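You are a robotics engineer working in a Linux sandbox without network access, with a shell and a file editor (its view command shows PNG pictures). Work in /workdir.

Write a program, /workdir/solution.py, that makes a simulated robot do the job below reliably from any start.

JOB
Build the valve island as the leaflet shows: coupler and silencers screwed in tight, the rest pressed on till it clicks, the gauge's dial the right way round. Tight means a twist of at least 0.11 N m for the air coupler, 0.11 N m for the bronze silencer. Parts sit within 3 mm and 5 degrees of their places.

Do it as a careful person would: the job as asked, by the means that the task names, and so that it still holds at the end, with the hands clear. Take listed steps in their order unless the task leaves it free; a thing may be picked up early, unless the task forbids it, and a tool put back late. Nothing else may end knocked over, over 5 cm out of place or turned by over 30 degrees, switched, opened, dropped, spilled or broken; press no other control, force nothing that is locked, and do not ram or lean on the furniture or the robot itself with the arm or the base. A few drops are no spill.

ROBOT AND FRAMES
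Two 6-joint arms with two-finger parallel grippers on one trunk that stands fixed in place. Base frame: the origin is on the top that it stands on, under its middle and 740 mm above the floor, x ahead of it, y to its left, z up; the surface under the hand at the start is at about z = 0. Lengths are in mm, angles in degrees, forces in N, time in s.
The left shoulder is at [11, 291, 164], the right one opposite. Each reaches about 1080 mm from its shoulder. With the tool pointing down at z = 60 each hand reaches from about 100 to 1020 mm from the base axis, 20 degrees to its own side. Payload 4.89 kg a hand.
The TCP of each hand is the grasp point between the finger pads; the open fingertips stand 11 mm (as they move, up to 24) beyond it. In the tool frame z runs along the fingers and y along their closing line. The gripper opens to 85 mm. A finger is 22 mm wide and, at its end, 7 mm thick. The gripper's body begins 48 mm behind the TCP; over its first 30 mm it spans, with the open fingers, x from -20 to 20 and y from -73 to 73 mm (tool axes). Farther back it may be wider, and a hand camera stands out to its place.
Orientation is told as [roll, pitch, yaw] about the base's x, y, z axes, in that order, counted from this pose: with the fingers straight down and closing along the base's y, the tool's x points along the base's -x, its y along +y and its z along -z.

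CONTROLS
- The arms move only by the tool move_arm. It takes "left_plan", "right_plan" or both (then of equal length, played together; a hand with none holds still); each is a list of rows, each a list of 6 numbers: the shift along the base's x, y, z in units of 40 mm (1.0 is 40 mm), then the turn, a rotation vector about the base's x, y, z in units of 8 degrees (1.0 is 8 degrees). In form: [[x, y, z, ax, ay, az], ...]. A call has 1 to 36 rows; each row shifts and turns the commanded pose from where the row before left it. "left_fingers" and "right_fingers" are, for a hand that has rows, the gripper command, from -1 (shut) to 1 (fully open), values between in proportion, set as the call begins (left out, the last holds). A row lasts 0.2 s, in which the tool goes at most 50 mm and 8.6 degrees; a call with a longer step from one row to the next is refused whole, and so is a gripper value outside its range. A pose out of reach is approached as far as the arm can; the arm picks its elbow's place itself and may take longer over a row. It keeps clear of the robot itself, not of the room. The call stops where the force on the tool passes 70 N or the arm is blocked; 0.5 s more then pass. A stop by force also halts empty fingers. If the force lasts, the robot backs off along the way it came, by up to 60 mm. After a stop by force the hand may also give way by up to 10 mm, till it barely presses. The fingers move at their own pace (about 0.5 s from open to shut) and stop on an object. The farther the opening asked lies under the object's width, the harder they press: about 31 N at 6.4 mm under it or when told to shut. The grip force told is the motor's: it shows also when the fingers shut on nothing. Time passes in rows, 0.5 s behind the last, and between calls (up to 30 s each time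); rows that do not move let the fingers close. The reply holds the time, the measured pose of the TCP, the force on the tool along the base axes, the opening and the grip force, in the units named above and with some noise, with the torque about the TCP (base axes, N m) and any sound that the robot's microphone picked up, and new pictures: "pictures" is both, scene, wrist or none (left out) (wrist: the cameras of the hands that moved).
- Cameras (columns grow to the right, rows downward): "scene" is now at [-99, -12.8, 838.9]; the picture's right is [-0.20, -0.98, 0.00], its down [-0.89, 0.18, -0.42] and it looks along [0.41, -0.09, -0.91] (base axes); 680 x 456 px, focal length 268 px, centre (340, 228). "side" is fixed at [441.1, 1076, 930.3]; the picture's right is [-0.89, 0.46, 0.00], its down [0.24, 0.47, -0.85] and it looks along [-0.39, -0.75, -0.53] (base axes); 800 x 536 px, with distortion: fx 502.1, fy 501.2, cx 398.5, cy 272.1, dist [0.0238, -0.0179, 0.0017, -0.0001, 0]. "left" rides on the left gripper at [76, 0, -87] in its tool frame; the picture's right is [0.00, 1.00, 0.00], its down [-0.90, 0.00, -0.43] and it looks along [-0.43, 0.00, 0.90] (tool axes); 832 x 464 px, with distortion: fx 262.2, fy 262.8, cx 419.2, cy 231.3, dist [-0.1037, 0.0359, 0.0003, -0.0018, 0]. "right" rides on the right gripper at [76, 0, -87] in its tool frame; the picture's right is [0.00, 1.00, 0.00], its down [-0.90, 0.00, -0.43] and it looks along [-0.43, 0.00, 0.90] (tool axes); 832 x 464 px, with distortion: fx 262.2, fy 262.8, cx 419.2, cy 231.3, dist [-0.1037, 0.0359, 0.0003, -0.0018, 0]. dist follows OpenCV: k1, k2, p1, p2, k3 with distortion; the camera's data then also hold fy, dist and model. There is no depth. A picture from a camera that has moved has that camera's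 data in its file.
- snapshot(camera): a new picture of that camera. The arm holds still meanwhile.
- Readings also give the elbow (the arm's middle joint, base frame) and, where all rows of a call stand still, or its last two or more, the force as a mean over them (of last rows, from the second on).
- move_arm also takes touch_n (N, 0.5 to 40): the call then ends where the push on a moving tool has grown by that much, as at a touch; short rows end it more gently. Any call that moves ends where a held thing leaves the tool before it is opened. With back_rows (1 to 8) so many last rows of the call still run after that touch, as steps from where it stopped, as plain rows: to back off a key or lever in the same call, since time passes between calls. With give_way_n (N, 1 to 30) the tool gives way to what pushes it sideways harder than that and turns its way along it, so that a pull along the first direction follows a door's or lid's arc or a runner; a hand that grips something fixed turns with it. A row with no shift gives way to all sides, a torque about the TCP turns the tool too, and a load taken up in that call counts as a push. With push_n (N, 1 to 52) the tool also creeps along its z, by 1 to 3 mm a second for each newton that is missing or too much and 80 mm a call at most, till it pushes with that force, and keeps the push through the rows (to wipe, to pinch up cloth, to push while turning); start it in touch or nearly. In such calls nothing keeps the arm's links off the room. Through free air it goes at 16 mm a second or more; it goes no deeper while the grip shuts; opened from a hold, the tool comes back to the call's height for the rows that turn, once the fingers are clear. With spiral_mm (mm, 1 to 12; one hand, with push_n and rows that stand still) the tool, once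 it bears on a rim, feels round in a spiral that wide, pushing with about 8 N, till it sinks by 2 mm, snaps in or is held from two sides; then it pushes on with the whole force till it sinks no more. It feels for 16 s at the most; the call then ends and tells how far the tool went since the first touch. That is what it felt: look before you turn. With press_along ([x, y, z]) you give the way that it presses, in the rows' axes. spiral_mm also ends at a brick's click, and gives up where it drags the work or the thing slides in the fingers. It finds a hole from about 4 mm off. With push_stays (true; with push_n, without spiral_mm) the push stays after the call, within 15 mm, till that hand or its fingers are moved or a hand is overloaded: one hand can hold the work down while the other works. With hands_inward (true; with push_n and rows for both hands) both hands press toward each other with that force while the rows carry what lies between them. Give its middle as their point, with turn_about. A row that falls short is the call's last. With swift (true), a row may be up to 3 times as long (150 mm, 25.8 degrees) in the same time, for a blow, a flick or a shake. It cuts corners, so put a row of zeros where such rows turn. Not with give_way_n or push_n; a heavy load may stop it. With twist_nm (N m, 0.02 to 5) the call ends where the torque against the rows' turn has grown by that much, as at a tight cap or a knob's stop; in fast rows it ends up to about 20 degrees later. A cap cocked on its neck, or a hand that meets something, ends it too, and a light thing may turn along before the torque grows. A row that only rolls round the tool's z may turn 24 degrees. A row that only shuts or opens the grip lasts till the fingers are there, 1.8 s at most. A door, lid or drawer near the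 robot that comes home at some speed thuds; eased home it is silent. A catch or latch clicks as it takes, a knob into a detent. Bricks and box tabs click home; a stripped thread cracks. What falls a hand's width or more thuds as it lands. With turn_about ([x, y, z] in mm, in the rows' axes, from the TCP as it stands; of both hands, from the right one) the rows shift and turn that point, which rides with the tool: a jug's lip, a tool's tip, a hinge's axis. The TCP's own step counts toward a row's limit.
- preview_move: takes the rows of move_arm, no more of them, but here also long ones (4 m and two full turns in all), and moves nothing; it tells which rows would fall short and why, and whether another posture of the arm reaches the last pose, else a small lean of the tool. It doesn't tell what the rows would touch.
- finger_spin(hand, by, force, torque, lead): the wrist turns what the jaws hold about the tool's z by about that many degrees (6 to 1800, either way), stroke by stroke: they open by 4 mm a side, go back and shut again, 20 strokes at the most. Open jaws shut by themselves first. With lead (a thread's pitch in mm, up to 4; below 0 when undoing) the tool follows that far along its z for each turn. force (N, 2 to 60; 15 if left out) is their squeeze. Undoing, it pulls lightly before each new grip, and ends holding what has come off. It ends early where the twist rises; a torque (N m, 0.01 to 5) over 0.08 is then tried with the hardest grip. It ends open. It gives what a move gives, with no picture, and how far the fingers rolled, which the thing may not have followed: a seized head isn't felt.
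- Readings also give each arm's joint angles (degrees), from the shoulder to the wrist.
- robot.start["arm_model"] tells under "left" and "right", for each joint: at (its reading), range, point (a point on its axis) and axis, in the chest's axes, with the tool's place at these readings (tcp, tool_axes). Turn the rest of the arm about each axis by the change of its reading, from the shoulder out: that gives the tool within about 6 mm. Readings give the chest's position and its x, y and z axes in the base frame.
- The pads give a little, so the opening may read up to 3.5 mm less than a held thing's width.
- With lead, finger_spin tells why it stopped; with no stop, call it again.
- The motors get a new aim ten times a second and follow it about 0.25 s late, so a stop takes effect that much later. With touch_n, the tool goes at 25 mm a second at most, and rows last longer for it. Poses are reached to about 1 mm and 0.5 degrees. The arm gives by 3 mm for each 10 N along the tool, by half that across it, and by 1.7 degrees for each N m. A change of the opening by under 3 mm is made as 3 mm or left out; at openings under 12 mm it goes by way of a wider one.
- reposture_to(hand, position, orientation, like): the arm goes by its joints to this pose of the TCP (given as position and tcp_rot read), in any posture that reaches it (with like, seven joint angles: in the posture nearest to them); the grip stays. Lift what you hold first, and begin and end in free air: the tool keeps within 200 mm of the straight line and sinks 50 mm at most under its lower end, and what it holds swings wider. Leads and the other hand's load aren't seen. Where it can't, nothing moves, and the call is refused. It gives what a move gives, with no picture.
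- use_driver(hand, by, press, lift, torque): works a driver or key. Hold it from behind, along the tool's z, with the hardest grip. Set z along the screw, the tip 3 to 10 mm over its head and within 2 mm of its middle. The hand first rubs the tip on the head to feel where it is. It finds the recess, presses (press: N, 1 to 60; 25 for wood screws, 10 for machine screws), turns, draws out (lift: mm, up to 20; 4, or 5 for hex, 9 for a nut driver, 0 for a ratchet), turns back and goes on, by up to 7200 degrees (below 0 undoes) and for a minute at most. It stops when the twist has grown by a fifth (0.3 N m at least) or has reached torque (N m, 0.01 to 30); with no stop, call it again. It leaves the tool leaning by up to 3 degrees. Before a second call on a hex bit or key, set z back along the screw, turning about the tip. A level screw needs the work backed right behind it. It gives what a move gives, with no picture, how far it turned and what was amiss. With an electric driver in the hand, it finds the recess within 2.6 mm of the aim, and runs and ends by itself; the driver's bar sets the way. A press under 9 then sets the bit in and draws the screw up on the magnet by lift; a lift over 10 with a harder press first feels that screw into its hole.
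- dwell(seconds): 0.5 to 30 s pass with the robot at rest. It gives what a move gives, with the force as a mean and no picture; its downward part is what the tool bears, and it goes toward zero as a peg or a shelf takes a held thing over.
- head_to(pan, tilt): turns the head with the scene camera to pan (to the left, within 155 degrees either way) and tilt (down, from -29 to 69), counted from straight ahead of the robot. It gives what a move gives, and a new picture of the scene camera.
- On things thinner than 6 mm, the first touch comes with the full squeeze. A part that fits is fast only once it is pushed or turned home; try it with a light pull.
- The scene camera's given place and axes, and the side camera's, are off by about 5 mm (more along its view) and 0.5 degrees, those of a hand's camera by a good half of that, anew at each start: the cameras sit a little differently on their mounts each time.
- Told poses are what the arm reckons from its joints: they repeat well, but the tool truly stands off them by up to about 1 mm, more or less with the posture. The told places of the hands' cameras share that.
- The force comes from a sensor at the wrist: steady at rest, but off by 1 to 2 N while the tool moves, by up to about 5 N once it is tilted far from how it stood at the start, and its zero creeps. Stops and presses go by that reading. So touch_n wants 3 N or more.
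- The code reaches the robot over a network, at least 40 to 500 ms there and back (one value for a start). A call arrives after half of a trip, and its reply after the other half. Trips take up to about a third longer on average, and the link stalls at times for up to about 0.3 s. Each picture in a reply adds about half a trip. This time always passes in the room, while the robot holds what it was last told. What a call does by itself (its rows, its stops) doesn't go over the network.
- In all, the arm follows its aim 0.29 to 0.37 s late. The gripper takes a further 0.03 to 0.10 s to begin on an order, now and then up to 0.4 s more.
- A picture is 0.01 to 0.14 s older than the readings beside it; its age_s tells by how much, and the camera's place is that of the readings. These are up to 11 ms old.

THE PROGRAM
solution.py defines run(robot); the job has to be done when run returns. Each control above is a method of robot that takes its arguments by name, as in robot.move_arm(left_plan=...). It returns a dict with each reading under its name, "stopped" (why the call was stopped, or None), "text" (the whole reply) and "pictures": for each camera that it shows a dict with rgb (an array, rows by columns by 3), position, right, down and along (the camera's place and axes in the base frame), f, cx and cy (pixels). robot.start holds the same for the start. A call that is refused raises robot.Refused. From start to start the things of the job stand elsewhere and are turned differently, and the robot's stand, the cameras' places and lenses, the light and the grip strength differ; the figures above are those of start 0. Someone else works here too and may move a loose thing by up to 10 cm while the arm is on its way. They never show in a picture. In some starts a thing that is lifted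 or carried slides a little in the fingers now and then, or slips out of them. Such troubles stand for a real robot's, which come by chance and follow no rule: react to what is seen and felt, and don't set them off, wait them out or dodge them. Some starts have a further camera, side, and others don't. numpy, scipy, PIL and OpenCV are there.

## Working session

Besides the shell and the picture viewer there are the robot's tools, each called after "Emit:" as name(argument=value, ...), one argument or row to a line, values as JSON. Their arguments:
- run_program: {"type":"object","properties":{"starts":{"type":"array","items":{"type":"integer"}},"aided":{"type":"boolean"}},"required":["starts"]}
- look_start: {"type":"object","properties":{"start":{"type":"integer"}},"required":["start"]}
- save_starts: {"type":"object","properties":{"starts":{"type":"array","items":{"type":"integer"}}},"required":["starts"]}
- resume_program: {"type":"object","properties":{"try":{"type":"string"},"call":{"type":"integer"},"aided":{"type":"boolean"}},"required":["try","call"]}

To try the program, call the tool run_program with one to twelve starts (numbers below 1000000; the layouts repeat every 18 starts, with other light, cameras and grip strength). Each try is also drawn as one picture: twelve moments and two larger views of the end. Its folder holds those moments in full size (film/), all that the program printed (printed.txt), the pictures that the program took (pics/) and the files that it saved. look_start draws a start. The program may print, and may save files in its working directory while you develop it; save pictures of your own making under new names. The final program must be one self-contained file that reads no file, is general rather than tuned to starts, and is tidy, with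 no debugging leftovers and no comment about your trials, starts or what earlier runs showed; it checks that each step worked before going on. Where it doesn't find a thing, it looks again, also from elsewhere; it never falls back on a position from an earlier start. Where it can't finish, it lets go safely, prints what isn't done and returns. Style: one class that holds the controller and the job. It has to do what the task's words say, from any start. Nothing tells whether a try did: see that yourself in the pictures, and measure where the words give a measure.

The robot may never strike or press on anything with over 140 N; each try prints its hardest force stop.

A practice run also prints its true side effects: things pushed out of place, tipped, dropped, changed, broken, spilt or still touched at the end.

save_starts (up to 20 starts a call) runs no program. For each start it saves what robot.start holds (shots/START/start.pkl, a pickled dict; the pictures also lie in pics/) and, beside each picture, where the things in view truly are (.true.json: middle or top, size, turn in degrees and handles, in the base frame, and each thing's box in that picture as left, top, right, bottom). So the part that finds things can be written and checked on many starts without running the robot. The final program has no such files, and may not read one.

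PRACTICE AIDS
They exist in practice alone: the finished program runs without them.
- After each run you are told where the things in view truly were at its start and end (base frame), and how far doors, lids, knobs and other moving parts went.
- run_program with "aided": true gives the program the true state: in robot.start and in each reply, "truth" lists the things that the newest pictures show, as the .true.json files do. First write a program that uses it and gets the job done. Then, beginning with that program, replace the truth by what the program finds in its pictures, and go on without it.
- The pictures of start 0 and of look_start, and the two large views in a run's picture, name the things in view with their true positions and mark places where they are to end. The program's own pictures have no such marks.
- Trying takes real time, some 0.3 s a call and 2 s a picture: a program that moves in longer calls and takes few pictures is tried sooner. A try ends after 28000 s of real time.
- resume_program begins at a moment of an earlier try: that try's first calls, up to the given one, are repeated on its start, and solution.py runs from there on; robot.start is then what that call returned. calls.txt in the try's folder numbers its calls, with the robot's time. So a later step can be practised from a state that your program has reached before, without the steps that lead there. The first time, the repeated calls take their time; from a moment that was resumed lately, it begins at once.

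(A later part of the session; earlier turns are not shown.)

```bash
cd /workdir; cat src/d_ctrl.py
```

```text
# ---------------------------------------------------------------------------------------------
# The controller and the job
# ---------------------------------------------------------------------------------------------

class ValveIslandBuilder:
    """Moves the arms, keeps track of the bench and builds the island."""

    def __init__(self, robot):
        self.robot = robot
        self.state = robot.start
        self.random = np.random.default_rng(0)
        self.mount = {hand: np.eye(4) for hand in MIRROR}
        self.manifold = self.leaflet = None
        self.manifold_for = {}
        self.furniture, self.loose, self.fitted = [], [], []
        self.out = set(MIRROR)
        self.held = self.strayed = None
        self.clicked = False
        self.least_room = LEAST_ROOM
        self.grips = {kind.name: grips_for(kind) for kind in KINDS}
        # For each hand and kind of part: what its grips cost on top for having failed in this step.
        self.doubts = defaultdict(float)

    # ----- readings and plain moves -----

    def tool(self, hand):
        pose = shift(*self.state[hand + "_position"])
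        pose[:3, :3] = Rotation.from_euler("xyz", self.state[hand + "_tcp_rot"], degrees=True).as_matrix()
        return pose @ TOOL_DOWN

    def joints(self, hand):
        return np.delete(np.array(self.state[hand + "_joint angles"], float), 2)

    def gap(self, hand):
        return min(max(self.state[hand + "_finger_gap"], 0.0), FULLY_OPEN)

    def play(self, hand, rows, gap=None, **options):
        """Plays rows of shifts and turns; tells whether all of them ran."""
        rows = (np.asarray(rows, float) / [40, 40, 40, 8, 8, 8]).tolist()
        if gap is not None:
            options[hand + "_fingers"] = 2 * min(gap / FULLY_OPEN, 1) - 1
        for first in range(0, len(rows), 36):
            self.state = self.robot.move_arm(**{hand + "_plan": rows[first:first + 36]}, **options)
            heard = str(self.state.get("heard"))
            self.clicked = (self.clicked or "snap" in heard) and not heard.endswith("pop")
            if self.state["stopped"] or any("out of reach" in key for key in self.state):
                return False
        return True

    def glide(self, hand, goal, stride=25.0, **options):
        """Goes straight to a pose."""
        moved, turned = step_between(self.tool(hand), goal)
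        count = max(1, math.ceil(length(moved) / stride), math.ceil(length(turned) / 6))
        return self.play(hand, [np.append(moved, turned) / count] * count, **options)

    def rise(self, hand, height, **options):
        return self.glide(hand, shift(z=height) @ self.tool(hand), **options)

    def lower(self, hand, goal, slowly_from):
        """Goes down toward a pose till the tool touches something; tells how far over the pose that is."""
        if self.glide(hand, shift(z=slowly_from) @ goal, touch_n=4):
            self.glide(hand, shift(z=-5) @ goal, 2.5, touch_n=3.5)
        return self.tool(hand)[2, 3] - goal[2, 3]

    def set_fingers(self, hand, gap):
        self.play(hand, np.zeros((2, 6)), gap=gap)

    # ----- keeping clear of things -----

    def obstacles(self):
        return self.furniture + [box for part in self.loose + self.fitted for box in part.solids]

    def forget(self, parts):
        self.loose = [part for part in self.loose if all(part is not other for other in parts)]

    def clearance(self, hand, joints, gap, more=()):
        """For each set of joint angles: the room left to all things, the lowest point's height, and
        what is to spare before the robot is too near to itself. More points may ride with the tool.
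        """
        room, lowest, to_spare = np.full((3, len(joints)), -99.0)
        valid = np.flatnonzero(np.isfinite(joints).all(-1))
        if not len(valid):
            return room, lowest, to_spare
        tool, links = arm_shape(hand, joints[valid], gap)
        other = OTHER[hand]
        others = MAST + list(arm_shape(other, self.joints(other) if self.manifold is None else PARKED)[1].values())
        others = [np.array(column, float)[:, None] for column in zip(*others)]
        spare = [length((links["wrist 3"][0] - SHOULDER[hand])[:, :2]) - 125]
        spare += [capsule_gap(links[a], links[b]) - kept + 6 for a, b, kept in OWN_GAPS]
        spare += [capsule_gap(link, others).min(0) - 22 for link in list(links.values())[2:]]
        to_spare[valid] = np.min(spare, 0)
        free = to_spare[valid] > -10
        if not free.any():
            return room, lowest, to_spare
        balls = np.concatenate([hand_balls(gap), np.pad(np.reshape(more, (-1, 3)), ((0, 0), (0, 1)))])
        points, radii = [carried(tool[free], balls[:, :3])], [balls[:, 3]]
        for name, count, first, last in LINK_BALLS:
            start, end, radius = links[name]
            points.append(start[free, None] + (end - start)[free, None] * np.linspace(first, last, count)[:, None])
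            radii.append(np.full(count, radius + 10))
        points, radii = np.concatenate(points, 1), np.concatenate(radii)
        lows, highs = (points - radii[:, None]).min(1), (points + radii[:, None]).max(1)
        bottoms, nearest = points[..., 2] - radii, np.full(points.shape[:2], 20.0)
        for box in self.obstacles():
            reach = np.abs(box.pose[:3, :3]) @ box.half + 20
            low, high = place_of(box.pose) - reach, place_of(box.pose) + reach
            poses = np.flatnonzero(((lows < high) & (highs > low)).all(1))
            pose, ball = np.nonzero(bottoms[poses] < high[2])
            near = poses[pose], ball
            nearest[near] = np.minimum(nearest[near], distance_to(box, points[near]) - radii[ball])
        room[valid[free]], lowest[valid[free]] = nearest.min(1), bottoms.min(1)
        return room, lowest, to_spare

    def route(self, hand, goal, gap):
        """The shortest free way to the goal's joint angles among a few by way of raised poses, or None."""
        start, load = self.joints(hand), ()
        if self.held is not None:
            load = carried(inverse(self.held.grip), np.concatenate([piece.points for piece in self.held.kind.pieces]))

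        def vias(q):
            pose = arm_shape(hand, q)[0]
            outward = (place_of(pose) - SHOULDER[hand])[:2] / length((place_of(pose) - SHOULDER[hand])[:2])
            offsets = [(0, 0, 35), (0, 0, 80), (0, 0, 160), (90, 0, 40), (190, 0, 120), (*70 * outward, 40), (*150 * outward, 80)]
            folded = [[q[0] - back, 0, bent, bent, 90, q[5]] for back, bent in ((0, 90), (0, 60), (35, 80))]
            return [q] + [via for via in [*joints_for(hand, shift(*np.transpose(offsets)) @ pose), *np.array(folded)]
                          if np.isfinite(via).all()]

        room, lowest, to_spare = np.min(self.clearance(hand, np.array([start, goal]), gap, load), 1)
        needed, known = [[np.clip(0.7 * room, 1, 14)], [np.clip(lowest - 12, 1, 75)], [np.clip(to_spare - 3, -5, 3)]], {}

        def is_free(a, b):
            key = (a.tobytes(), b.tobytes())
            if a is not b and key not in known:
                joints = np.linspace(a, b, 4 * len(joint_path(hand, [a, b])))
                free = (np.array(self.clearance(hand, joints, gap, load)) >= needed).all(0)
                # A way that begins too near to something only has to get clear and stay so.
                known[key] = free[min(np.argmax(free), 7) if a is start else 0:].all()
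            return a is b or known[key]

        ways = [(start, a, b, goal) for a in vias(start) for b in vias(goal)]
        ways.sort(key=lambda way: length(np.diff(way, axis=0) * [1, 1, 1, 0.4, 0.4, 0.3]).sum())
        for way in ways:
            if all(is_free(way[k], way[k + 1]) for k in (0, 2, 1)):
                return [start] + [b for a, b in zip(way, way[1:]) if a is not b]
        return None

    def travel(self, hand, goal, gap=None):
        """Takes the arm through free air to the goal's joint angles; tells whether it got there."""
        if goal is not PARKED and not self.park(OTHER[hand]):
            return False
        for _ in range(2):
            way = self.route(hand, goal, self.gap(hand) if gap is None else gap)
            if way is None:
                return False
            poses, _ = arm_shape(hand, joint_path(hand, way))
            self.out.add(hand)
            self.play(hand, np.concatenate(step_between(poses[:-1], poses[1:]), -1), gap=gap)
            if self.held is not None and not self.holds():
                return False
            if np.abs(self.joints(hand) - goal).max() < 4:
                return True
        return False

    def park(self, hand):
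        """Folds an arm up and back, away from the bench."""
        if hand in self.out and self.travel(hand, PARKED):
            self.out.discard(hand)
        return hand not in self.out

    def effort(self, hand, joints):
        """How far the arm has to go to each set of joint angles, a change of arms included."""
        if hand not in self.out:
            return 260 + 0.3 * np.abs(joints[..., 5])
        return length((joints - self.joints(hand)) * [1, 1, 1, 0.5, 0.5, 0.5])

    # ----- finding the fixture -----

    def clear_the_view(self):
        """Parks both arms, keeping above anything that may stand on the bench."""
        for hand in MIRROR:
            self.rise(hand, max(0.0, 400 - self.tool(hand)[2, 3]))
        self.furniture = [solid(HERE, (420, -1500, 0), (1500, 1500, 290))]
        return all(self.park(hand) for hand in sorted(MIRROR, key=lambda hand: MIRROR[hand] * self.tool(hand)[1, 3]))

    def find_fixture(self):
        """Finds the manifold and the leaflet with the scene camera, turning the head where need be."""
        pan = self.state["head pan, tilt"][0]
        for pan, tilt in ((pan, 66), (0, 62), (-40, 62), (40, 62), (-20, 52), (20, 52)):
            self.state = self.robot.head_to(pan=pan, tilt=tilt)
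            view = make_view(self.state["pictures"]["scene"])
            score, pose = match_manifold(view, (60, -700), (640, 700), np.arange(-45, 46, 3), 4.0)
            if score > 0.6:
                middle, yaw = pose[:2, 3], bearing(pose[:3, 0])
                _, self.manifold = match_manifold(view, middle - 10, middle + 10, yaw + np.arange(-2, 2.1, 0.5), 2.0)
                _, front = match_leaflet(view, self.manifold @ shift(200), 180)
                self.leaflet = inverse(self.manifold) @ front
                self.furnish()
                return True
        return False

    def furnish(self):
        """Puts the fixed things where the manifold's place says that they are."""
        boxes = [MANIFOLD, RACK] + FOOT + PINS + SURROUNDINGS + leaflet_solids(self.leaflet)
        self.furniture = [placed(self.manifold, box) for box in boxes]

    def snapshot(self, hand):
        view = make_view(self.robot.snapshot(camera=hand)["pictures"][hand])
        view.pose, view.hand = view.told @ self.mount[hand], hand
        return view

    def look_at(self, target, distance, hands=MIRROR, slant=(0.0, 0.0), yaw=None, unlike=None):
        """Takes a picture of a point from above, or as near to the wished slant and yaw as an arm gets.

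        With an earlier view as unlike, the camera keeps away from where it stood for that one.
        """
        around, tilt, roll, farther = grid(np.arange(0, 360, 45), (0, 12, 24, 36), np.arange(0, 360, 30), (0, 40))
        keep = (tilt > 0) | (around == 0)
        around, tilt, roll, farther = around[keep], tilt[keep], roll[keep], farther[keep]
        back = place_of(CAMERA_IN_TOOL)
        poses = (shift(*target) @ turn("z", around) @ turn("y", tilt) @ turn("z", roll - around) @ TOOL_DOWN
                 @ shift(0.1 * distance - back[0], 0, -back[2] - distance - farther))
        cost = 10 * length(tilt[:, None] * turn("z", around)[:, :2, 0] - slant) + 2 * farther
        cost += self.random.uniform(0, 15, len(cost))
        if yaw is not None:
            cost += 2 * np.abs((roll - yaw + 180) % 360 - 180)
        if unlike is not None:
            cost += 15 * np.maximum(70 - length((place_of(poses @ CAMERA_IN_TOOL) - place_of(unlike.pose))[:, :2]), 0)
        choices = []
        for hand in hands:
            joints = joints_for(hand, poses)
            reached = np.flatnonzero(np.isfinite(joints).all(1))
            choices += zip(cost[reached] + 0.6 * self.effort(hand, joints[reached]), itertools.repeat(hand), joints[reached])
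        choices.sort(key=lambda choice: choice[0])
        for first in range(0, len(choices), 40):
            some = choices[first:first + 40]
            free = {hand: np.min(self.clearance(hand, np.array([goal for *_, goal in some]), FULLY_OPEN), 0) > 14
                    for hand in {hand for _, hand, _ in some}}
            for hand, goal in [(hand, goal) for k, (_, hand, goal) in enumerate(some) if free[hand][k]][:2]:
                if self.travel(hand, goal, FULLY_OPEN):
                    return self.snapshot(hand)
        return None

    def calibrate(self, hand):
        """Finds how a hand's camera sits and where that arm has the manifold, from pictures of the ports."""
        ports = np.column_stack([PORTS[:, :2], np.full(len(PORTS), MANIFOLD_TOP)])
        views = []
        for along, distance, slant, yaw in ((0, 250, (0, 0), 0), (90, 170, (0, 0), 0), (70, 200, (0, 24), 90),
                                            (0, 220, (-24, 0), 180), (-70, 200, (0, -24), -90), (-90, 170, (0, 0), 0)):
            target = carried(self.manifold, [[-10, along, MANIFOLD_TOP]])[0]
            views.append(self.look_at(target, distance, [hand], slant, yaw))
        views = [view for view in views if view is not None]

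        def unpack(x):
            mount = shift(*x[:3])
            mount[:3, :3] = Rotation.from_rotvec(x[3:6], degrees=True).as_matrix()
            for view in views:
                view.pose = view.told @ mount
            return mount, shift(x[6], x[7], x[9]) @ turn("z", x[8])

        def errors(x):
            places = carried(unpack(x)[1], ports)
            return np.concatenate([pixels(view, places[k]) - seen for view, k, seen in sightings]
                                  + [x[:3] / 8, x[3:6], x[9:]])

        x = np.array([0, 0, 0, 0, 0, 0, *self.manifold[:2, 3], bearing(self.manifold[:3, 0]), 0])
        guesses = [match_manifold(view, x[6:8] - 30, x[6:8] + 30, x[8] + np.arange(-2, 3), 1.5)[1] for view in views]
        for _ in range(3):
            sightings = [(view, k, find_port(view, place, PORTS[k, 2]))
                         for view, guess in zip(views, guesses) for k, place in enumerate(carried(guess, ports))]
            sightings = [sighting for sighting in sightings if sighting[2] is not None]
            if len(sightings) < 12:
                return False
            fit = least_squares(errors, x, loss="soft_l1", f_scale=0.5)
            x = fit.x
            guesses = [unpack(x)[1]] * len(views)
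        if np.median(np.abs(fit.fun)) > 0.7:
            return False
        self.mount[hand], self.manifold = unpack(x)
        self.manifold_for[hand] = self.manifold
        self.furnish()
        return True

    # ----- finding the parts -----

    def study(self, target, distance, hands=MIRROR, unlike=None):
        """Like look_at, with the picture's colours read."""
        view = self.look_at(target, distance, hands, unlike=unlike)
        if view is not None:
            manifold = self.manifold_for.get(view.hand, self.manifold)
            screens = [placed(manifold, box) for box in SURROUNDINGS + leaflet_solids(self.leaflet)]
            screens += [Record(pose=box.pose, half=box.half + 2.5) for part in self.fitted for box in part.solids]
            own, other = (list(arm_shape(hand, self.joints(hand))[1].values()) for hand in (view.hand, OTHER[view.hand]))
            read_colours(view, map_view(view, manifold, screens, MAST + own[:5] + other))
        return view

    def take_stock(self, views, wanted=lambda point: True, least=0.3):
        """Brings the list of loose parts up to date with what the views show."""
        gone = [part for part in self.loose if wanted(middle_of(part)) for seeing in
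                [[view for view in views if shows(view, middle_of(part))]]
                if seeing and likeness(seeing, part.kind, part.pose) < -0.1]
        kinds = [kind for kind in KINDS if any(kind is step[0] for step in STEPS[len(self.fitted):])]
        manifold = self.manifold_for.get(views[0].hand, self.manifold)
        found = find_parts(views, manifold, kinds, self.strayed, wanted, least)
        gone += [part for part in self.loose
                 if any(distance_to(box, middle_of(part)) < 3 for new in found for box in new.solids)]
        self.forget(gone)
        self.loose += found
        return found

    def survey(self, low, high, distance=310):
        """Looks over a part of the bench, told in the manifold's frame, and takes stock."""
        unseen = carried(self.manifold, plane(low, high, 0, 45).reshape(-1, 3) + self.random.uniform(0, 20, 3) * [1, 1, 0])
        unseen = unseen[np.min([distance_to(box, unseen) for box in self.furniture[-1:]], 0) > 15]
        unseen = unseen[np.min([length((unseen - base)[:, :2]) for base in [0 * UP, *SHOULDER.values()]], 0) > 75]
        side, views = -1 if "right" in self.out else 1, []
        while len(unseen):
            first = unseen[np.argmax(side * unseen[:, 1] // 200 * 1000 - length(unseen - place_of(views[-1].pose) if views else unseen))]
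            view = self.study(unseen[length(unseen - first) < 0.6 * distance].mean(0), distance)
            done = length(unseen - first) < 1
            if view is not None:
                views.append(view)
                done |= [shows(view, cell) and length(cell - place_of(view.pose)) < 1.35 * distance for cell in unseen]
            if done.sum() < 4:
                done |= length(unseen - first) < 100
            unseen = unseen[~done]
        return self.take_stock(views) if views else []

    def inspect(self, point, hands=MIRROR, distance=175):
        """Takes stock round a point from two near views; gives the parts that it found."""
        point = point * [1, 1, 0] + UP * max(point[2] - 15, 0)
        views = [self.study(point, distance, hands) or self.study(point, distance)]
        if views[0] is None:
            return []
        views.append(self.study(point, distance, [views[0].hand], unlike=views[0]))
        return self.take_stock([view for view in views if view is not None],
                               lambda other: length(other - point) < distance - 25, 0.42)
```

```bash
cd /workdir; cat src/e_job.py; cat src/x_log.py; cat sm.py sh.py
```

```text
    # ----- planning -----

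    def access(self, hand, kind, poses, chosen, spare):
        """For each chosen grip: the cost of the best way to have it on a part in one of the poses, and the tool's pose."""
        grips = self.grips[kind.name]
        tools = poses[:, None] @ grips.poses
        lean = np.degrees(np.arccos(np.clip(-tools[..., 2, 2], -1, 1)))
        askew = np.abs(tools[..., 2, 1])
        costs = np.full(lean.shape, np.inf)
        for width in np.unique(grips.widths[chosen]):
            where = np.flatnonzero(chosen & (grips.widths == width) & (lean < 63) & (askew < 0.4))
            some = tools.reshape(-1, 4, 4)[where]
            low, high = joints_for(hand, some), joints_for(hand, shift(z=HOVER) @ some)
            reached = np.abs(high - low).max(1) < 40
            where, low, high = where[reached], low[reached], high[reached]
            gap = min(width + spare, FULLY_OPEN)
            shut = np.stack(grid((-11, 0, 11), np.outer((-1, 1), (width / 2, width / 2 + 7.5)).ravel(), (fingertip(width),)), -1)
            room, lowest, to_spare = self.clearance(hand, low, gap, shut)
            free = (room > self.least_room) & (lowest > 1) & (to_spare > 0)
            room_above, _, to_spare_above = self.clearance(hand, high[free], gap)
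            to_spare[free] = np.minimum(to_spare[free], to_spare_above)
            free[free] = (room_above > 3) & (to_spare_above > 0)
            cost = 5 * np.maximum(5 - room, 0) + 5 * np.maximum(12 - to_spare, 0) + 0.03 * self.effort(hand, high)
            costs.flat[where[free]] = cost[free]
        costs += (lean / 14) ** 2 + 60 * askew + self.random.uniform(0, 2, costs.shape)
        return Record(costs=costs.min(0), tools=tools[costs.argmin(0), np.arange(len(grips.poses))])

    def picks(self, hand, kind, pose, chosen):
        """Like access, for taking a part: with the fingers well open or, where there is no room, barely so."""
        grips = self.grips[kind.name]
        wide = self.access(hand, kind, alike(kind, pose), chosen, 15)
        narrow = self.access(hand, kind, alike(kind, pose), chosen & (wide.costs.min() > 25), 6)
        tight = narrow.costs + 12 < wide.costs
        return Record(costs=np.where(tight, narrow.costs + 12, wide.costs) + grips.costs + self.doubts[hand, kind.name],
                      gaps=grips.widths + np.where(tight, 6, 15),
                      tools=np.where(tight[:, None, None], narrow.tools, wide.tools))

    def best_move(self, kind, picks, places, final):
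        """The cheapest move, as a record, given each hand's ways to take a part and to place it; or None."""
        grips, moves = self.grips[kind.name], []
        for hand in places:
            costs = picks[hand].costs + places[hand].costs
            k = costs.argmin()
            if np.isfinite(costs[k]):
                moves.append(Record(kind=kind, hand=hand, cost=costs[k], grip=grips.poses[k], width=grips.widths[k],
                                    lean=grips.leans[k], gap=picks[hand].gaps[k], pick=picks[hand].tools[k], place=places[hand].tools[k],
                                    final=final))
        return min(moves, key=lambda move: move.cost, default=None)

    def free_spots(self, start, end):
        """Places on the mat with room round them, with their costs: the handiest between two points first."""
        spots = carried(self.manifold, plane((-260, -450), (280, 430), 0, 40).reshape(-1, 3))
        room = np.min([distance_to(box, spots + 10 * UP) for box in self.obstacles()], 0)
        for base, radius in ((0 * UP, 90), (SHOULDER["left"], 110), (SHOULDER["right"], 110)):
            room = np.minimum(room, length((spots - base)[:, :2]) - radius)
        costs = 0.05 * length(spots - start) + 0.03 * length(spots - end) + 0.4 * np.maximum(85 - room, 0)
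        costs += self.random.uniform(0, 3, len(spots))
        chosen = []
        for k in np.argsort(costs):
            if room[k] > 48 and all(length(spots[k] - spot) > 50 + 1.5 * len(chosen) for spot, _ in chosen):
                chosen.append((spots[k], costs[k]))
        return chosen

    def plan_rest(self, kind, pose, rests, chosen, home, then, enough):
        """The best move to a free spot, in one of some sets of poses there, from which a further plan (then) goes on."""
        picks = {hand: self.picks(hand, kind, pose, chosen) for hand in MIRROR}
        picks = {hand: way for hand, way in picks.items() if np.isfinite(way.costs).any()}
        spots = self.free_spots(place_of(pose), place_of(self.manifold @ home)) if picks else []
        moves = []
        for (spot, cost), rest in itertools.product(spots, rests):
            places = {hand: self.access(hand, kind, shift(*spot) @ rest, way.costs < np.sort(way.costs)[16], 8)
                      for hand, way in picks.items()}
            move = self.best_move(kind, picks, places, False)
            following = move and then(move.place @ inverse(move.grip))
            if following:
                move.cost += cost + following.cost
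                moves.append(move)
            if len(moves) == enough:
                break
        return min(moves, key=lambda move: move.cost, default=None)

    def plan_laying(self, kind, pose, home, then, most_tilt=180, enough=1):
        """The best move that lays a part on a free spot, if possible with the same side up."""
        rests = [part_pose(kind, np.array([0, 0, height, bearing(pose[:3, 2]), tilt, roll]))
                 for look in kind.looks for tilt, roll, height in look.rests if tilt <= most_tilt]
        rests.sort(key=lambda rest: -rest[2, :3] @ pose[2, :3])
        rests = [turn("z", quarter + np.arange(-30, 31, 30)) @ rest
                 for rest in rests[:3] for quarter in (0, 90, -90, 180)]
        return self.plan_rest(kind, pose, rests, self.grips[kind.name].leans >= 0, home, then, enough)

    def plan(self, part, home):
        """The first move on a part's way home: fit it, stand it on the mat, or lay it where that can be done."""
        kind, grips = part.kind, self.grips[part.kind.name]
        straight = (grips.leans <= (0 if kind.threaded else 30)) & ~grips.rough
        self.forget([part])
        homes = {hand: self.access(hand, kind, alike(kind, manifold @ home), straight, 8)
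                 for hand, manifold in self.manifold_for.items()}
        homes = {hand: way for hand, way in homes.items() if np.isfinite(way.costs).any()}
        for way in homes.values():
            way.costs += 0.5 * grips.leans + 0.3 * (grips.widths - kind.widths[0])

        def fit(pose):
            if pose[2, 2] < 0.95:
                return None
            picks = {hand: self.picks(hand, kind, pose, np.isfinite(way.costs)) for hand, way in homes.items()}
            return self.best_move(kind, picks, homes, True)

        def stand(pose, enough=1):
            rests = [turn("z", np.arange(0, 360, 20))]
            return self.plan_rest(kind, pose, rests, (grips.leans < 63) & ~grips.rough, home, fit, enough)

        def lay(pose, enough=1):
            return self.plan_laying(kind, pose, home, stand, 90, enough)

        move = (fit(part.pose) or stand(part.pose, 3) or lay(part.pose, 2)
                or self.plan_laying(kind, part.pose, home, lay)) if homes else None
        self.loose.append(part)
        return move

    def plan_clearing(self, part, home):
        """A move that takes a loose part's nearest neighbour out of the way, and that neighbour; or two Nones."""
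        for other in sorted(self.loose, key=lambda other: length(middle_of(other) - middle_of(part))):
            if other is not part and min(distance_to(box, middle_of(part)) for box in other.solids) < 55:
                self.forget([other])
                move = self.plan_laying(other.kind, other.pose, home, lambda pose: Record(cost=0), enough=2)
                self.loose.append(other)
                if move:
                    return move, other
        return None, None

    # ----- handling a part -----

    def holds(self):
        return self.held is not None and -6 < self.gap(self.held.hand) - self.held.width < 4.5

    def come_over(self, hand, pose, gap=None):
        return self.travel(hand, joints_for(hand, shift(z=HOVER) @ pose), gap)

    def let_go(self, hand, gap):
        self.held = None
        self.set_fingers(hand, gap)
        self.rise(hand, HOVER)

    def pick(self, move):
        """Takes the part under the hand and lifts it; tells whether the hand has it."""
        hand = move.hand
        if self.glide(hand, move.pick, touch_n=6):
            if length(place_of(self.tool(hand) - move.pick)) > 0.8:
                self.glide(hand, move.pick)
            self.set_fingers(hand, 0)
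            self.held = move
            if self.holds():
                self.rise(hand, HOVER)
                return self.holds()
        self.let_go(hand, move.gap)
        return False

    def put_down(self, move, pose, highest=9):
        """Sets the held part down with the tool at a pose, unless something is in the way; tells whether it did."""
        if not self.come_over(move.hand, pose):
            return False
        if self.lower(move.hand, pose, 9) > highest or not self.holds():
            self.glide(move.hand, shift(z=HOVER) @ pose)
            return False
        self.let_go(move.hand, move.width + 8)
        self.loose.append(make_part(move.kind, pose @ inverse(move.grip), likeness=1.0))
        return True

    def feel_home(self, hand, force):
        """Presses the held part down, feeling round for its place; tells whether it has found it."""
        self.play(hand, np.zeros((3, 6)), push_n=force, spiral_mm=4, press_along=[0, 0, -1])
        return "two sides" in (self.state["stopped"] or "") and self.holds()

    def fit(self, move):
        """Puts the held part into its place and fastens it; tells whether it is fast."""
        if not self.come_over(move.hand, move.place):
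            return False
        if self.lower(move.hand, move.place, 17) < 17 and self.holds():
            if self.screw_in(move) if move.kind.threaded else self.press_in(move):
                return True
        self.glide(move.hand, shift(z=HOVER) @ move.place)
        return False

    def screw_in(self, move):
        """Screws the held part in till it is tight; if its thread doesn't run true, takes it out again."""
        hand, turned = move.hand, 0
        if not self.feel_home(hand, 8):
            return False
        for _ in range(12):
            self.state = self.robot.finger_spin(hand=hand, by=MOST_TURN + 60 - turned, lead=PITCH, torque=TIGHT)
            turned += self.state.get("fingers rolled", 0)
            if self.state["stopped"] or turned > MOST_TURN:
                break
        if "torque asked" in (self.state["stopped"] or "") and turned > LEAST_TURN:
            self.let_go(hand, move.width + 10)
            return True
        self.state = self.robot.finger_spin(hand=hand, by=-min(turned + 180, 1800), lead=-PITCH)
        self.set_fingers(hand, 0)
        return False

    def press_in(self, move):
        """Presses the held part on till it clicks, with the shut fingertips if it slides in the grip."""
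        hand, self.clicked = move.hand, False
        for force in (38, 46):
            if not self.clicked and self.holds():
                self.feel_home(hand, force)
        if not self.clicked and self.tool(hand)[2, 3] > move.place[2, 3] + 3:
            return False
        self.let_go(hand, move.width + 8)
        crown = carried(move.place @ inverse(move.grip), [move.kind.crown])[0]
        on_top = shift(*crown - place_of(move.place)) @ move.place @ shift(z=-fingertip(0))
        for force in (40, 50):
            if not self.clicked:
                self.glide(hand, shift(z=15) @ on_top, gap=0)
                if self.lower(hand, on_top, 10) > -4:
                    self.play(hand, np.zeros((5, 6)), push_n=force, press_along=[0, 0, -1])
                self.rise(hand, HOVER)
        return self.clicked

    # ----- the job -----

    def known(self, kind):
        return [part for part in self.loose if part.kind is kind]

    def search(self, kind, count, likely=()):
        """Looks round some likely points, then over ever more of the bench, till so many parts of a kind are known."""
        looks = [partial(self.inspect, point * [1, 1, 0], distance=260) for point in likely]
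        looks += [partial(self.survey, *SEARCHES[0])]
        looks += [partial(self.inspect, point, distance=200) for point in carried(self.manifold, NOOKS)]
        looks += [partial(self.survey, *region) for region in SEARCHES[1:]]
        for look_round in looks:
            if len(self.known(kind)) < count:
                self.strayed = kind
                look_round()

    def locate(self, kind, home):
        """Chooses a loose part of a kind and looks at it from near by; gives it, or None if it isn't there."""
        here = place_of(self.tool("left" if "left" in self.out else "right"))
        chosen = min(self.known(kind), key=lambda part: length(middle_of(part) - here) / 500 - part.pose[2, 2] / 2
                     - 3 * min(part.likeness, 0.55) + self.random.uniform(0, 0.1))
        move = self.plan(chosen, home)
        found = self.inspect(middle_of(chosen), [move.hand] if move else MIRROR)
        found = [part for part in found if part.kind is kind and length(middle_of(part) - middle_of(chosen)) < 45]
        chosen.likeness = min(chosen.likeness, 0.55) - 0.13
        if found or chosen.likeness < 0.2:
            self.forget([chosen])
        return min(found, key=lambda part: length(middle_of(part) - middle_of(chosen)), default=None)

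    def recover(self, move):
        """After a move has failed: puts back what is still held, or looks for what got away."""
        count, stop = len(self.known(move.kind)) + 1, place_of(self.tool(move.hand))
        grips = self.grips[move.kind.name]
        self.doubts[move.hand, move.kind.name] += 4.0 * (grips.leans == move.lean) * (grips.widths == move.width)
        if self.holds() and self.put_down(move, move.pick, HOVER):
            self.inspect(stop * [1, 1, 0], distance=220)
        elif self.holds():
            self.lower(move.hand, shift(z=30 - self.tool(move.hand)[2, 3]) @ self.tool(move.hand), 20)
            self.let_go(move.hand, move.width + 8)
        self.held = None
        self.search(move.kind, count, [(stop + place_of(move.pick)) / 2, stop, place_of(move.pick)])

    def do_step(self, kind, home):
        """Fits one part, with as many moves and new tries as that takes."""
        self.least_room = LEAST_ROOM
        self.doubts.clear()
        for _ in range(24):
            self.search(kind, 1)
            if not self.known(kind):
                return False
            part = self.locate(kind, home)
            if part is None:
                continue
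            move = self.plan(part, home)
            if move is None:
                move, part = self.plan_clearing(part, home)
            if move is None:
                self.least_room = max(self.least_room - 1, -4)
            elif self.come_over(move.hand, move.pick, move.gap):
                self.forget([part])
                if not (self.pick(move) and (self.fit(move) if move.final else self.put_down(move, move.place))):
                    self.recover(move)
                elif move.final:
                    self.fitted.append(make_part(kind, self.manifold @ home))
                    return True
        return False

    def build(self):
        if self.clear_the_view() and self.find_fixture():
            for hand in ("left", "right"):
                self.calibrate(hand) or self.calibrate(hand)
            self.survey(*SEARCHES[0])
            for kind, x, y in STEPS:
                if not self.do_step(kind, shift(x, y, MANIFOLD_TOP - kind.sinks)):
                    break
        for hand in MIRROR:
            self.park(hand)
        if len(self.fitted) < len(STEPS):
            print("Not fitted:", ", ".join(kind.name for kind, _, _ in STEPS[len(self.fitted):]))


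def run(robot):
    ValveIslandBuilder(robot).build()

import sys,time,pickle,os
np.set_printoptions(suppress=True,precision=1,linewidth=200)
class Logged:
    def __init__(s,robot):
        s.r=robot; s.start=robot.start; s.Refused=robot.Refused; s.n=0; s.truth=[]; s.pics=[]; s.t=0
    def __getattr__(s,name):
        f=getattr(s.r,name)
        def call(**k):
            r=f(**k); s.n+=1; s.t=r.get('time_s',s.t)
            if name=='snapshot':
                s.truth=r.get('truth') or []; s.last=r['pictures'][k['camera']]; return r
            h=k.get('hand') or ('left' if 'left_plan' in k else 'right')
            pl=np.array(k.get(h+'_plan',[[0]*6]))
            opt={a:(round(float(b),2) if isinstance(b,float) else b) for a,b in k.items() if 'plan' not in a and a!='hand'}
            known=('time_s','stopped','text','pictures','truth','chest position','chest axes','head pan, tilt')
            extra={a[:60]:b for a,b in r.items() if a not in known and not a.startswith(('left_','right_','stopped in')) and 'joints allow' not in a and 'hardest' not in a}
            stopped=(r['stopped'] or '').split('; the commanded')[0].replace('the force on the tool changed by as much as was asked','TOUCH').replace('it sank and bears again, or is held from two sides','SANK').replace('stopped in ','')
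            opt.pop('press_along',0)
            print('    #%d %.0f %s %s n%d d%s %s -> p%s r%s F%s g%.1f %s %s'%(s.n,r['time_s'],name[:4],h[0],len(pl),40*pl.sum(0)[:3],opt or '',np.array(r[h+'_position']),np.array(r[h+'_tcp_rot']),np.array(r[h+'_wrist_force']),r[h+'_finger_gap'],stopped,extra or ''))
            return r
        return call
def tilt(T): return np.degrees(np.arccos(np.clip(T[2,2],-1,1)))
def show(x):
    if isinstance(x,Record) and hasattr(x,'pick'): return '[%s %s w%.0f gap%.0f cost%.0f pick%s lean%.0f place%s lean%.0f grip%s %s]'%(x.kind.name,x.hand,x.width,x.gap,x.cost,x.pick[:3,3],180-tilt(x.pick),x.place[:3,3],180-tilt(x.place),x.grip[:3,3],'FINAL' if x.final else '')
    if isinstance(x,Record) and hasattr(x,'solids'): return '<%s %s t%.0f y%.0f L%.2f>'%(x.kind.name,middle_of(x),tilt(x.pose),bearing(x.pose[:3,0]),getattr(x,'likeness',9))
    if isinstance(x,Record) and hasattr(x,'pieces'): return x.name
    if isinstance(x,(list,tuple)): return ' '.join(map(show,x))
    if isinstance(x,np.ndarray) and x.shape==(4,4): return str(x[:3,3])
    return str(x)
def instrument(b,L):
    def wrap(name,args=False):
        f=getattr(b,name)
        def g(*a,**k):
            t=time.process_time()
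            if args: print('%.0f > %s %s'%(L.t,name,show(a)))
            r=f(*a,**k)
            if name=='route':
                if r is None: print('%.0f NOROUTE %s %s -> %s'%(L.t,a[0],b.joints(a[0]),a[1]))
                return r
            print('%.0f %s = %s (cpu %.1f, #%d)'%(L.t,name,show(r),time.process_time()-t,L.n))
            if name=='inspect':
                for p in r:
                    c=[t for t in L.truth if length(np.array(t['centre'])-middle_of(p))<15]
                    print('      truth',p.kind.name,[(t['name'],middle_of(p)-t['centre']) for t in c] if L.truth else '')
            return r
        setattr(b,name,g)
    study,stock=b.study,b.take_stock
    def study2(*a,**k):
        v=study(*a,**k)
        if v is not None:
            p=L.last; v.raw=dict(pic={k:p[k] for k in p if k!='rgb'},png=cv2.imencode('.png',p['rgb'][:290])[1],pose=v.pose,hand=v.hand,joints={h:b.joints(h) for h in MIRROR},truth=L.truth,n=L.n)
        return v
    def stock2(views,*a):
        before=[(p.kind.name,p.pose) for p in b.loose]; r=stock(views,*a)
        pickle.dump(dict(views=[v.raw for v in views],man=b.manifold_for,leaflet=b.leaflet,fitted=[(p.kind.name,p.pose) for p in b.fitted],before=before,found=[(p.kind.name,p.pose,p.likeness) for p in r],close=bool(a)),open('views_%04d.pkl'%L.n,'wb'))
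        return r
    b.study,b.take_stock=study2,stock2
    for n in 'clear_the_view find_fixture calibrate survey plan plan_clearing pick put_down fit recover route'.split(): wrap(n)
    for n in 'inspect do_step'.split(): wrap(n,True)
def logged(robot):
    sys.stdout=open("out.txt","w",buffering=1)
    L=Logged(robot); b=ValveIslandBuilder(L); instrument(b,L); return b,L
def run(robot):
    b,L=logged(robot)
    b.build()
    print('END',L.t,'cpu',time.process_time(),'fitted',len(b.fitted))
import sys,re,glob
for f in sorted(glob.glob('runs/%s_start*/out.txt'%sys.argv[1])):
    L=open(f).read().split('\n'); print('==',f[5:-8],L[-2][:80]); kind=''; out=[]
    for l in L:
        m=re.match(r'\d+ > do_step (\w+)',l)
        if m: kind=m[1][:3]
        m=re.match(r'\d+ (pick|put_down|fit) = False.*#(\d+)',l)
        if m: out.append('%s:%s#%s'%(kind,m[1],m[2]))
        m=re.match(r'\d+ (survey|plan_clearing) .*#(\d+)',l)
        if m and kind: out.append('%s:%s#%s'%(kind,m[1].upper(),m[2]))
        if re.match(r'\d+ plan = None',l): out.append(kind+':noplan')
        if 'NOROUTE' in l: out.append(kind+':noroute')
        m=re.match(r'    #(\d+)',l)
        if m:
            for w,t in (('left the tool','DROP'),('leant','LEANT'),('blocked','BLOCKED'),('passed','FORCE'),('out of reach','REACH'),('pop','POP'),('crack','CRACK'),('backed off','BACKED')):
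                if w in l: out.append('%s#%s'%(t,m[1]))
            if "'push_n': 46" in l: out.append('p46#'+m[1])
            if re.search(r"'push_n': (40|50)",l): out.append('TIP#'+m[1])
    print('  ',' '.join(out)[:1500])
import sys,re
# usage: sh.py run first last
f=open('runs/%s/out.txt'%sys.argv[1]).read().split('\n'); a,b=int(sys.argv[2]),int(sys.argv[3]); n=0
for l in f:
    m=re.match(r'    #(\d+)',l)
    if m: n=int(m[1])
    if a<=n<=b:
        l=re.sub(r'''"(left|right) joints allow a turn about the tool's z of": \[[^]]*\],? ?''','',l)
        l=re.sub(r'stopped in row (\d+) \(\w+ hand\): the force on the tool changed.*?got',r'TOUCH\1',l).replace('np.float64','').replace('{}','').replace("'",'')
        print(re.sub(r'\s+',' ',l)[:int(sys.argv[4]) if len(sys.argv)>4 else 330])
```

```bash
cd /workdir; ls runs; grep -n "do_step gauge" runs/017_start5/out.txt; awk '/do_step gauge/{f=1} f' runs/017_start5/out.txt | cut -c1-260 | tail -40
```

```text
002_start0
003_start0
004_start0
005_start0
006_start0
006_start18
006_start36
007_start0
007_start18
007_start36
007_start54
008_start0
009_start0
009_start11
010_start0
010_start11
010_start17
010_start5
011_start1
011_start10
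011_start12
011_start13
011_start14
011_start15
011_start2
011_start4
011_start6
011_start7
011_start8
011_start9
012_start0
012_start1
012_start11
012_start7
013_start0
014_start0
015_start0
015_start10
015_start13
015_start2
015_start3
015_start4
015_start5
015_start6
015_start8
015_start9
016_start1
016_start11
016_start5
016_start6
017_start1
017_start11
017_start5
017_start6
805:1848 > do_step gauge [ 34.  148.   25.5]
1848 > do_step gauge [ 34.  148.   25.5]
1848 plan = [gauge right w33 gap48 cost15 pick[ 269.5 -437.4   44.6] lean15 place[345.8 151.5  70.1] lean15 grip[ 1.6 -5.9 44.7] FINAL] (cpu 0.6, #591)
1848 > inspect [ 267.7 -431.6   18.5] right
    #592 1853 move r n12 d[  26.7 -290.3  -32.3] {'right_fingers': 1.0} -> p[ 296.8 -380.9   90.4] r[ 0.1  0.  60.1] F[ 1.3  0.1 -0.5] g85.3  
    #594 1858 move r n16 d[ -0.1 -81.7   9.4] {'right_fingers': 1.0} -> p[ 297.5 -462.5  100.1] r[ -6.  -10.5 -59.4] F[0.1 0.5 0.9] g85.3  
1858 inspect = <gauge [ 267.9 -431.6   18.5] t0 y1 L1.00> (cpu 0.5, #595)
      truth gauge [('pressure gauge', array([-0.1, -0.6, -0.5]))]
1858 plan = [gauge right w33 gap48 cost17 pick[ 272.2 -427.3   44.6] lean15 place[348.5 161.6  70.1] lean15 grip[ 4.3  4.3 44.7] FINAL] (cpu 0.6, #595)
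    #596 1863 move r n14 d[-25.4  35.   -0.9] {'right_fingers': 0.13} -> p[ 271.3 -427.8   99.5] r[-0.2 15.2 45.7] F[ 1.1 -0.2  1.3] g48.2  
    #597 1866 move r n3 d[  0.9   0.5 -54.9] {'touch_n': 6} -> p[ 272.1 -426.8   44.8] r[-0.1 15.2 46.1] F[0.7 0.4 0.4] g48.2  
    #598 1868 move r n2 d[0. 0. 0.] {'right_fingers': -1.0} -> p[ 272.2 -426.9   44.9] r[-0.1 15.2 46.1] F[0.5 0.3 0.4] g32.8  
    #599 1870 move r n3 d[ 0.  0. 55.]  -> p[ 272.  -426.9   99.6] r[-0.1 15.2 46.1] F[1.1 0.7 0.5] g32.8  
1870 pick = True (cpu 0.0, #599)
    #600 1875 move r n21 d[ 76.5 588.7  25.3]  -> p[348.4 161.7 125. ] r[ 0.2 14.5 44.8] F[0.7 0.4 0.8] g32.4  
    #601 1878 move r n2 d[  0.1  -0.1 -37.9] {'touch_n': 4} -> p[348.9 162.2  86.7] r[-0.1 14.9 45.1] F[0.8 0.2 0.9] g32.4  
    #602 1879 move r n9 d[ -0.4  -0.6 -21.6] {'touch_n': 3.5} -> p[348.3 161.5  78.8] r[ 0.1 14.9 45.1] F[ 0.5  2.4 -0.3] g32.4 row 5 (right hand): TOUCH 
    #603 1889 move r n3 d[0. 0. 0.] {'push_n': 38, 'spiral_mm': 4} -> p[347.5 162.7  69.7] r[-1.7 15.2 44.6] F[1.5 0.3 2.7] g32.8 row 3 (right hand): SANK {'the right tool went since the first touch': [-0.8, 0.4, -1.7], 'heard': 'snap'}
    #604 1891 move r n2 d[0. 0. 0.] {'right_fingers': -0.04} -> p[347.1 162.9  69.7] r[-2.3 15.1 44.4] F[ 1.3 -0.1  1.5] g41.0  
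    #605 1892 move r n3 d[ 0.  0. 55.]  -> p[347.  162.4 124.6] r[-2.3 15.  44.5] F[ 1.  -0.1  0.8] g41.0  
1892 fit = True (cpu 0.1, #605)
1892 do_step = True (cpu 1.9, #605)
    #606 1898 move r n20 d[-409.8 -444.9  549.1]  -> p[ -62.5 -282.8  674.5] r[-0.2 -0.4 84.9] F[ 1.5  0.2 -0.6] g41.0  
END 1897.5 cpu 137.734349453 fitted 14
```

```bash
cd /workdir; cat t8.py; cat r8.sh; cat t17.py | head -60; cat vw.py
```

```text
from t4 import *
E_=[];T0=time.time()
for s in map(int,sys.argv[1:]):
    d=load(s)
    for t,c in zip(d['things'],d['close']):
        M=d['man'][c[0]['hand']]; V=[prep(d,l) for l in c]; C=np.array(t['centre'],float)
        now=[q for q in c[0]['truth'] if q['name']==t['name'] and length(np.array(q['centre'])-C)<2]
        if not now: continue
        P=find_parts(V,M,KINDS,None,lambda p:length(p-C)<70)
        p=[p for p in P if same(p,t) and length(mid(p)-C)<15]
        if not p: print(s,'MISSED',t['name'],C,t['tilt'],[(q.kind.name,mid(q),round(tilt(q))) for q in P]); continue
        p=p[0]; e=mid(p)-C; E_.append((p.kind.name[-5:],*e,p.likeness))
        if length(e)>2.2 or abs(tilt(p)-t['tilt'])>4 or p.likeness<.45 or t['tilt'] not in(0,90,91): print(s,t['name'],C,t['tilt'],e,round(tilt(p)),round(100*p.likeness))
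        if p.kind is GAUGE: print(s,'gauge yaw',round((bearing(p.pose[:3,0])-t['yaw']-90+180)%360-180,1),end='; ')
        for q in P:
            if min(length(mid(q)-u['centre']) for u in c[0]['truth']+c[1]['truth'] if same(q,u) or u['name']=='leaflet' or u is t)>15: print(s,'FALSE',q.kind.name,mid(q)-C,round(100*q.likeness))
np.set_printoptions(precision=2); print()
for n in sorted({e[0] for e in E_}):
    a=np.array([e[1:] for e in E_ if e[0]==n]); print(n,len(a),a.mean(0),a.std(0))
print((time.time()-T0)/len(E_))
(python t8.py 0 1 2 4 5 6 7 8 > o1.txt 2>&1 & python t8.py 9 10 11 12 13 14 15 17 > o2.txt 2>&1; wait); cat o1.txt o2.txt | head -80
from vw import *
import sys
D=[d for f in sys.argv[1].split(',') for d in pickle.load(open(f,'rb'))]; E={}; ims=[]
for i,d in enumerate(D):
    k=KIND[d['kind']]; t=d['t']; c=np.array(t['centre'],float); vs=[Record(**v) for v in d['vs']]; cuts=[cut_out(v,c,k) for v in vs]
    for v in vs: v.votes=v.votes.copy()
    ref=max((refine(cuts,k,np.array([*c,t['yaw']+q,t['tilt'],180]),(0,1,3)) for q in (90,-90,0,180,45,135,-45,-135)),key=lambda f:f[0])[1]; R=part_pose(k,ref)
    P=[p for p in find_parts(vs,d['M'],[q for q in KINDS if q is not COUPLER or k is COUPLER],k,lambda o:length(o-c)<45,0.42) if p.kind is k and length(middle_of(p)-c)<15]
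    e=P and np.degrees(np.arccos(np.clip(P[0].pose[:3,2]@R[:3,2],-1,1)))
    if P: E.setdefault((k.name,round(t['tilt']/90)),[]).append([*middle_of(P[0])-c,e,10*P[0].likeness])
    if not P or e>12 or length(middle_of(P[0])-c)>3.2:
        print(i,d['f'][5:],c,t['tilt'],P and (show(P[0]),round(e)))
        for v in vs: ims.append(draw(v,c,P,36,120))
for q in E: print(q,len(E[q]),np.mean(E[q],0),np.std(E[q],0),np.min(E[q],0)[-1].round(1))
if ims: sheet(ims[:60],12,'v/%s.png'%sys.argv[1][:3])
import pickle,glob,os,re
for f in 'src/a_geo src/b_model src/c_vision'.split(): exec(open(f'/workdir/{f}.py').read())
from sheet import sheet
np.set_printoptions(suppress=True,precision=1,linewidth=200)
KIND={k.name:k for k in KINDS}
def tilt(T): return np.degrees(np.arccos(np.clip(T[2,2],-1,1)))
def show(p): return '<%s %s t%.0f y%.0f L%.2f>'%(p.kind.name,middle_of(p),tilt(p.pose),bearing(p.pose[:3,2] if tilt(p.pose)>5 else p.pose[:3,0]),p.likeness)
def loadv(path):
    d=pickle.load(open(path,'rb')); vs=[]
    for r in d['views']:
        p=dict(r['pic']); im=cv2.imdecode(r['png'],1); p['rgb']=np.concatenate([im,np.zeros((464-len(im),832,3),np.uint8)]); v=make_view(p); v.pose=r['pose']; v.hand=r['hand']; v.truth=r['truth']
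        man=d['man'][v.hand]; screens=[placed(man,b) for b in SURROUNDINGS+leaflet_solids(d['leaflet'])]
        screens+=[Record(pose=b.pose,half=b.half+2.5) for n,P in d['fitted'] for b in make_part(KIND[n],P).solids]
        own,other=(list(arm_shape(h,r['joints'][h])[1].values()) for h in (v.hand,OTHER[v.hand]))
        read_colours(v,map_view(v,man,screens,MAST+own[:5]+other)); vs.append(v)
    d['vs']=vs; d['M']=d['man'][vs[0].hand]; return d
def crop(v,P,mm=55,size=200):
    P=np.array(P,float); u=pixels(v,P); z=size/2/(mm*v.lens[0,0]/((P-place_of(v.pose))@v.pose[:3,2])); M=np.array([[z,0,size/2-u[0]*z],[0,z,size/2-u[1]*z]])
    return cv2.warpAffine(v.rgb,M,(size,size),flags=cv2.INTER_CUBIC),M
def draw(v,P,parts,mm=55,size=200):
    im,M=crop(v,P,mm,size)
    for p in parts:
        for pc in p.kind.pieces:
            u=pixels(v,carried(p.pose,pc.points))@M[:,:2].T+M[:,2]; cv2.polylines(im,[cv2.convexHull(np.round(u*16).astype(np.int32))],True,(255,0,255),1,cv2.LINE_AA,4)
    return im
def drops(run='015'):
    for f in sorted(glob.glob(f'runs/{run}_start*/out.txt')):
        L=[l for l in open(f) if l.startswith('DROP')]
        for a,b in zip(L,L[1:]):
            if b.startswith('DROPSEEN'):
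                m=re.match(r'DROP (.*?) \[.*-> \(\[(.*?)\]',a)
                yield KIND[m[1]],np.array(m[2].split(','),float),f[:-7]+'views_%04d.pkl'%int(b.split('#')[-1])
```

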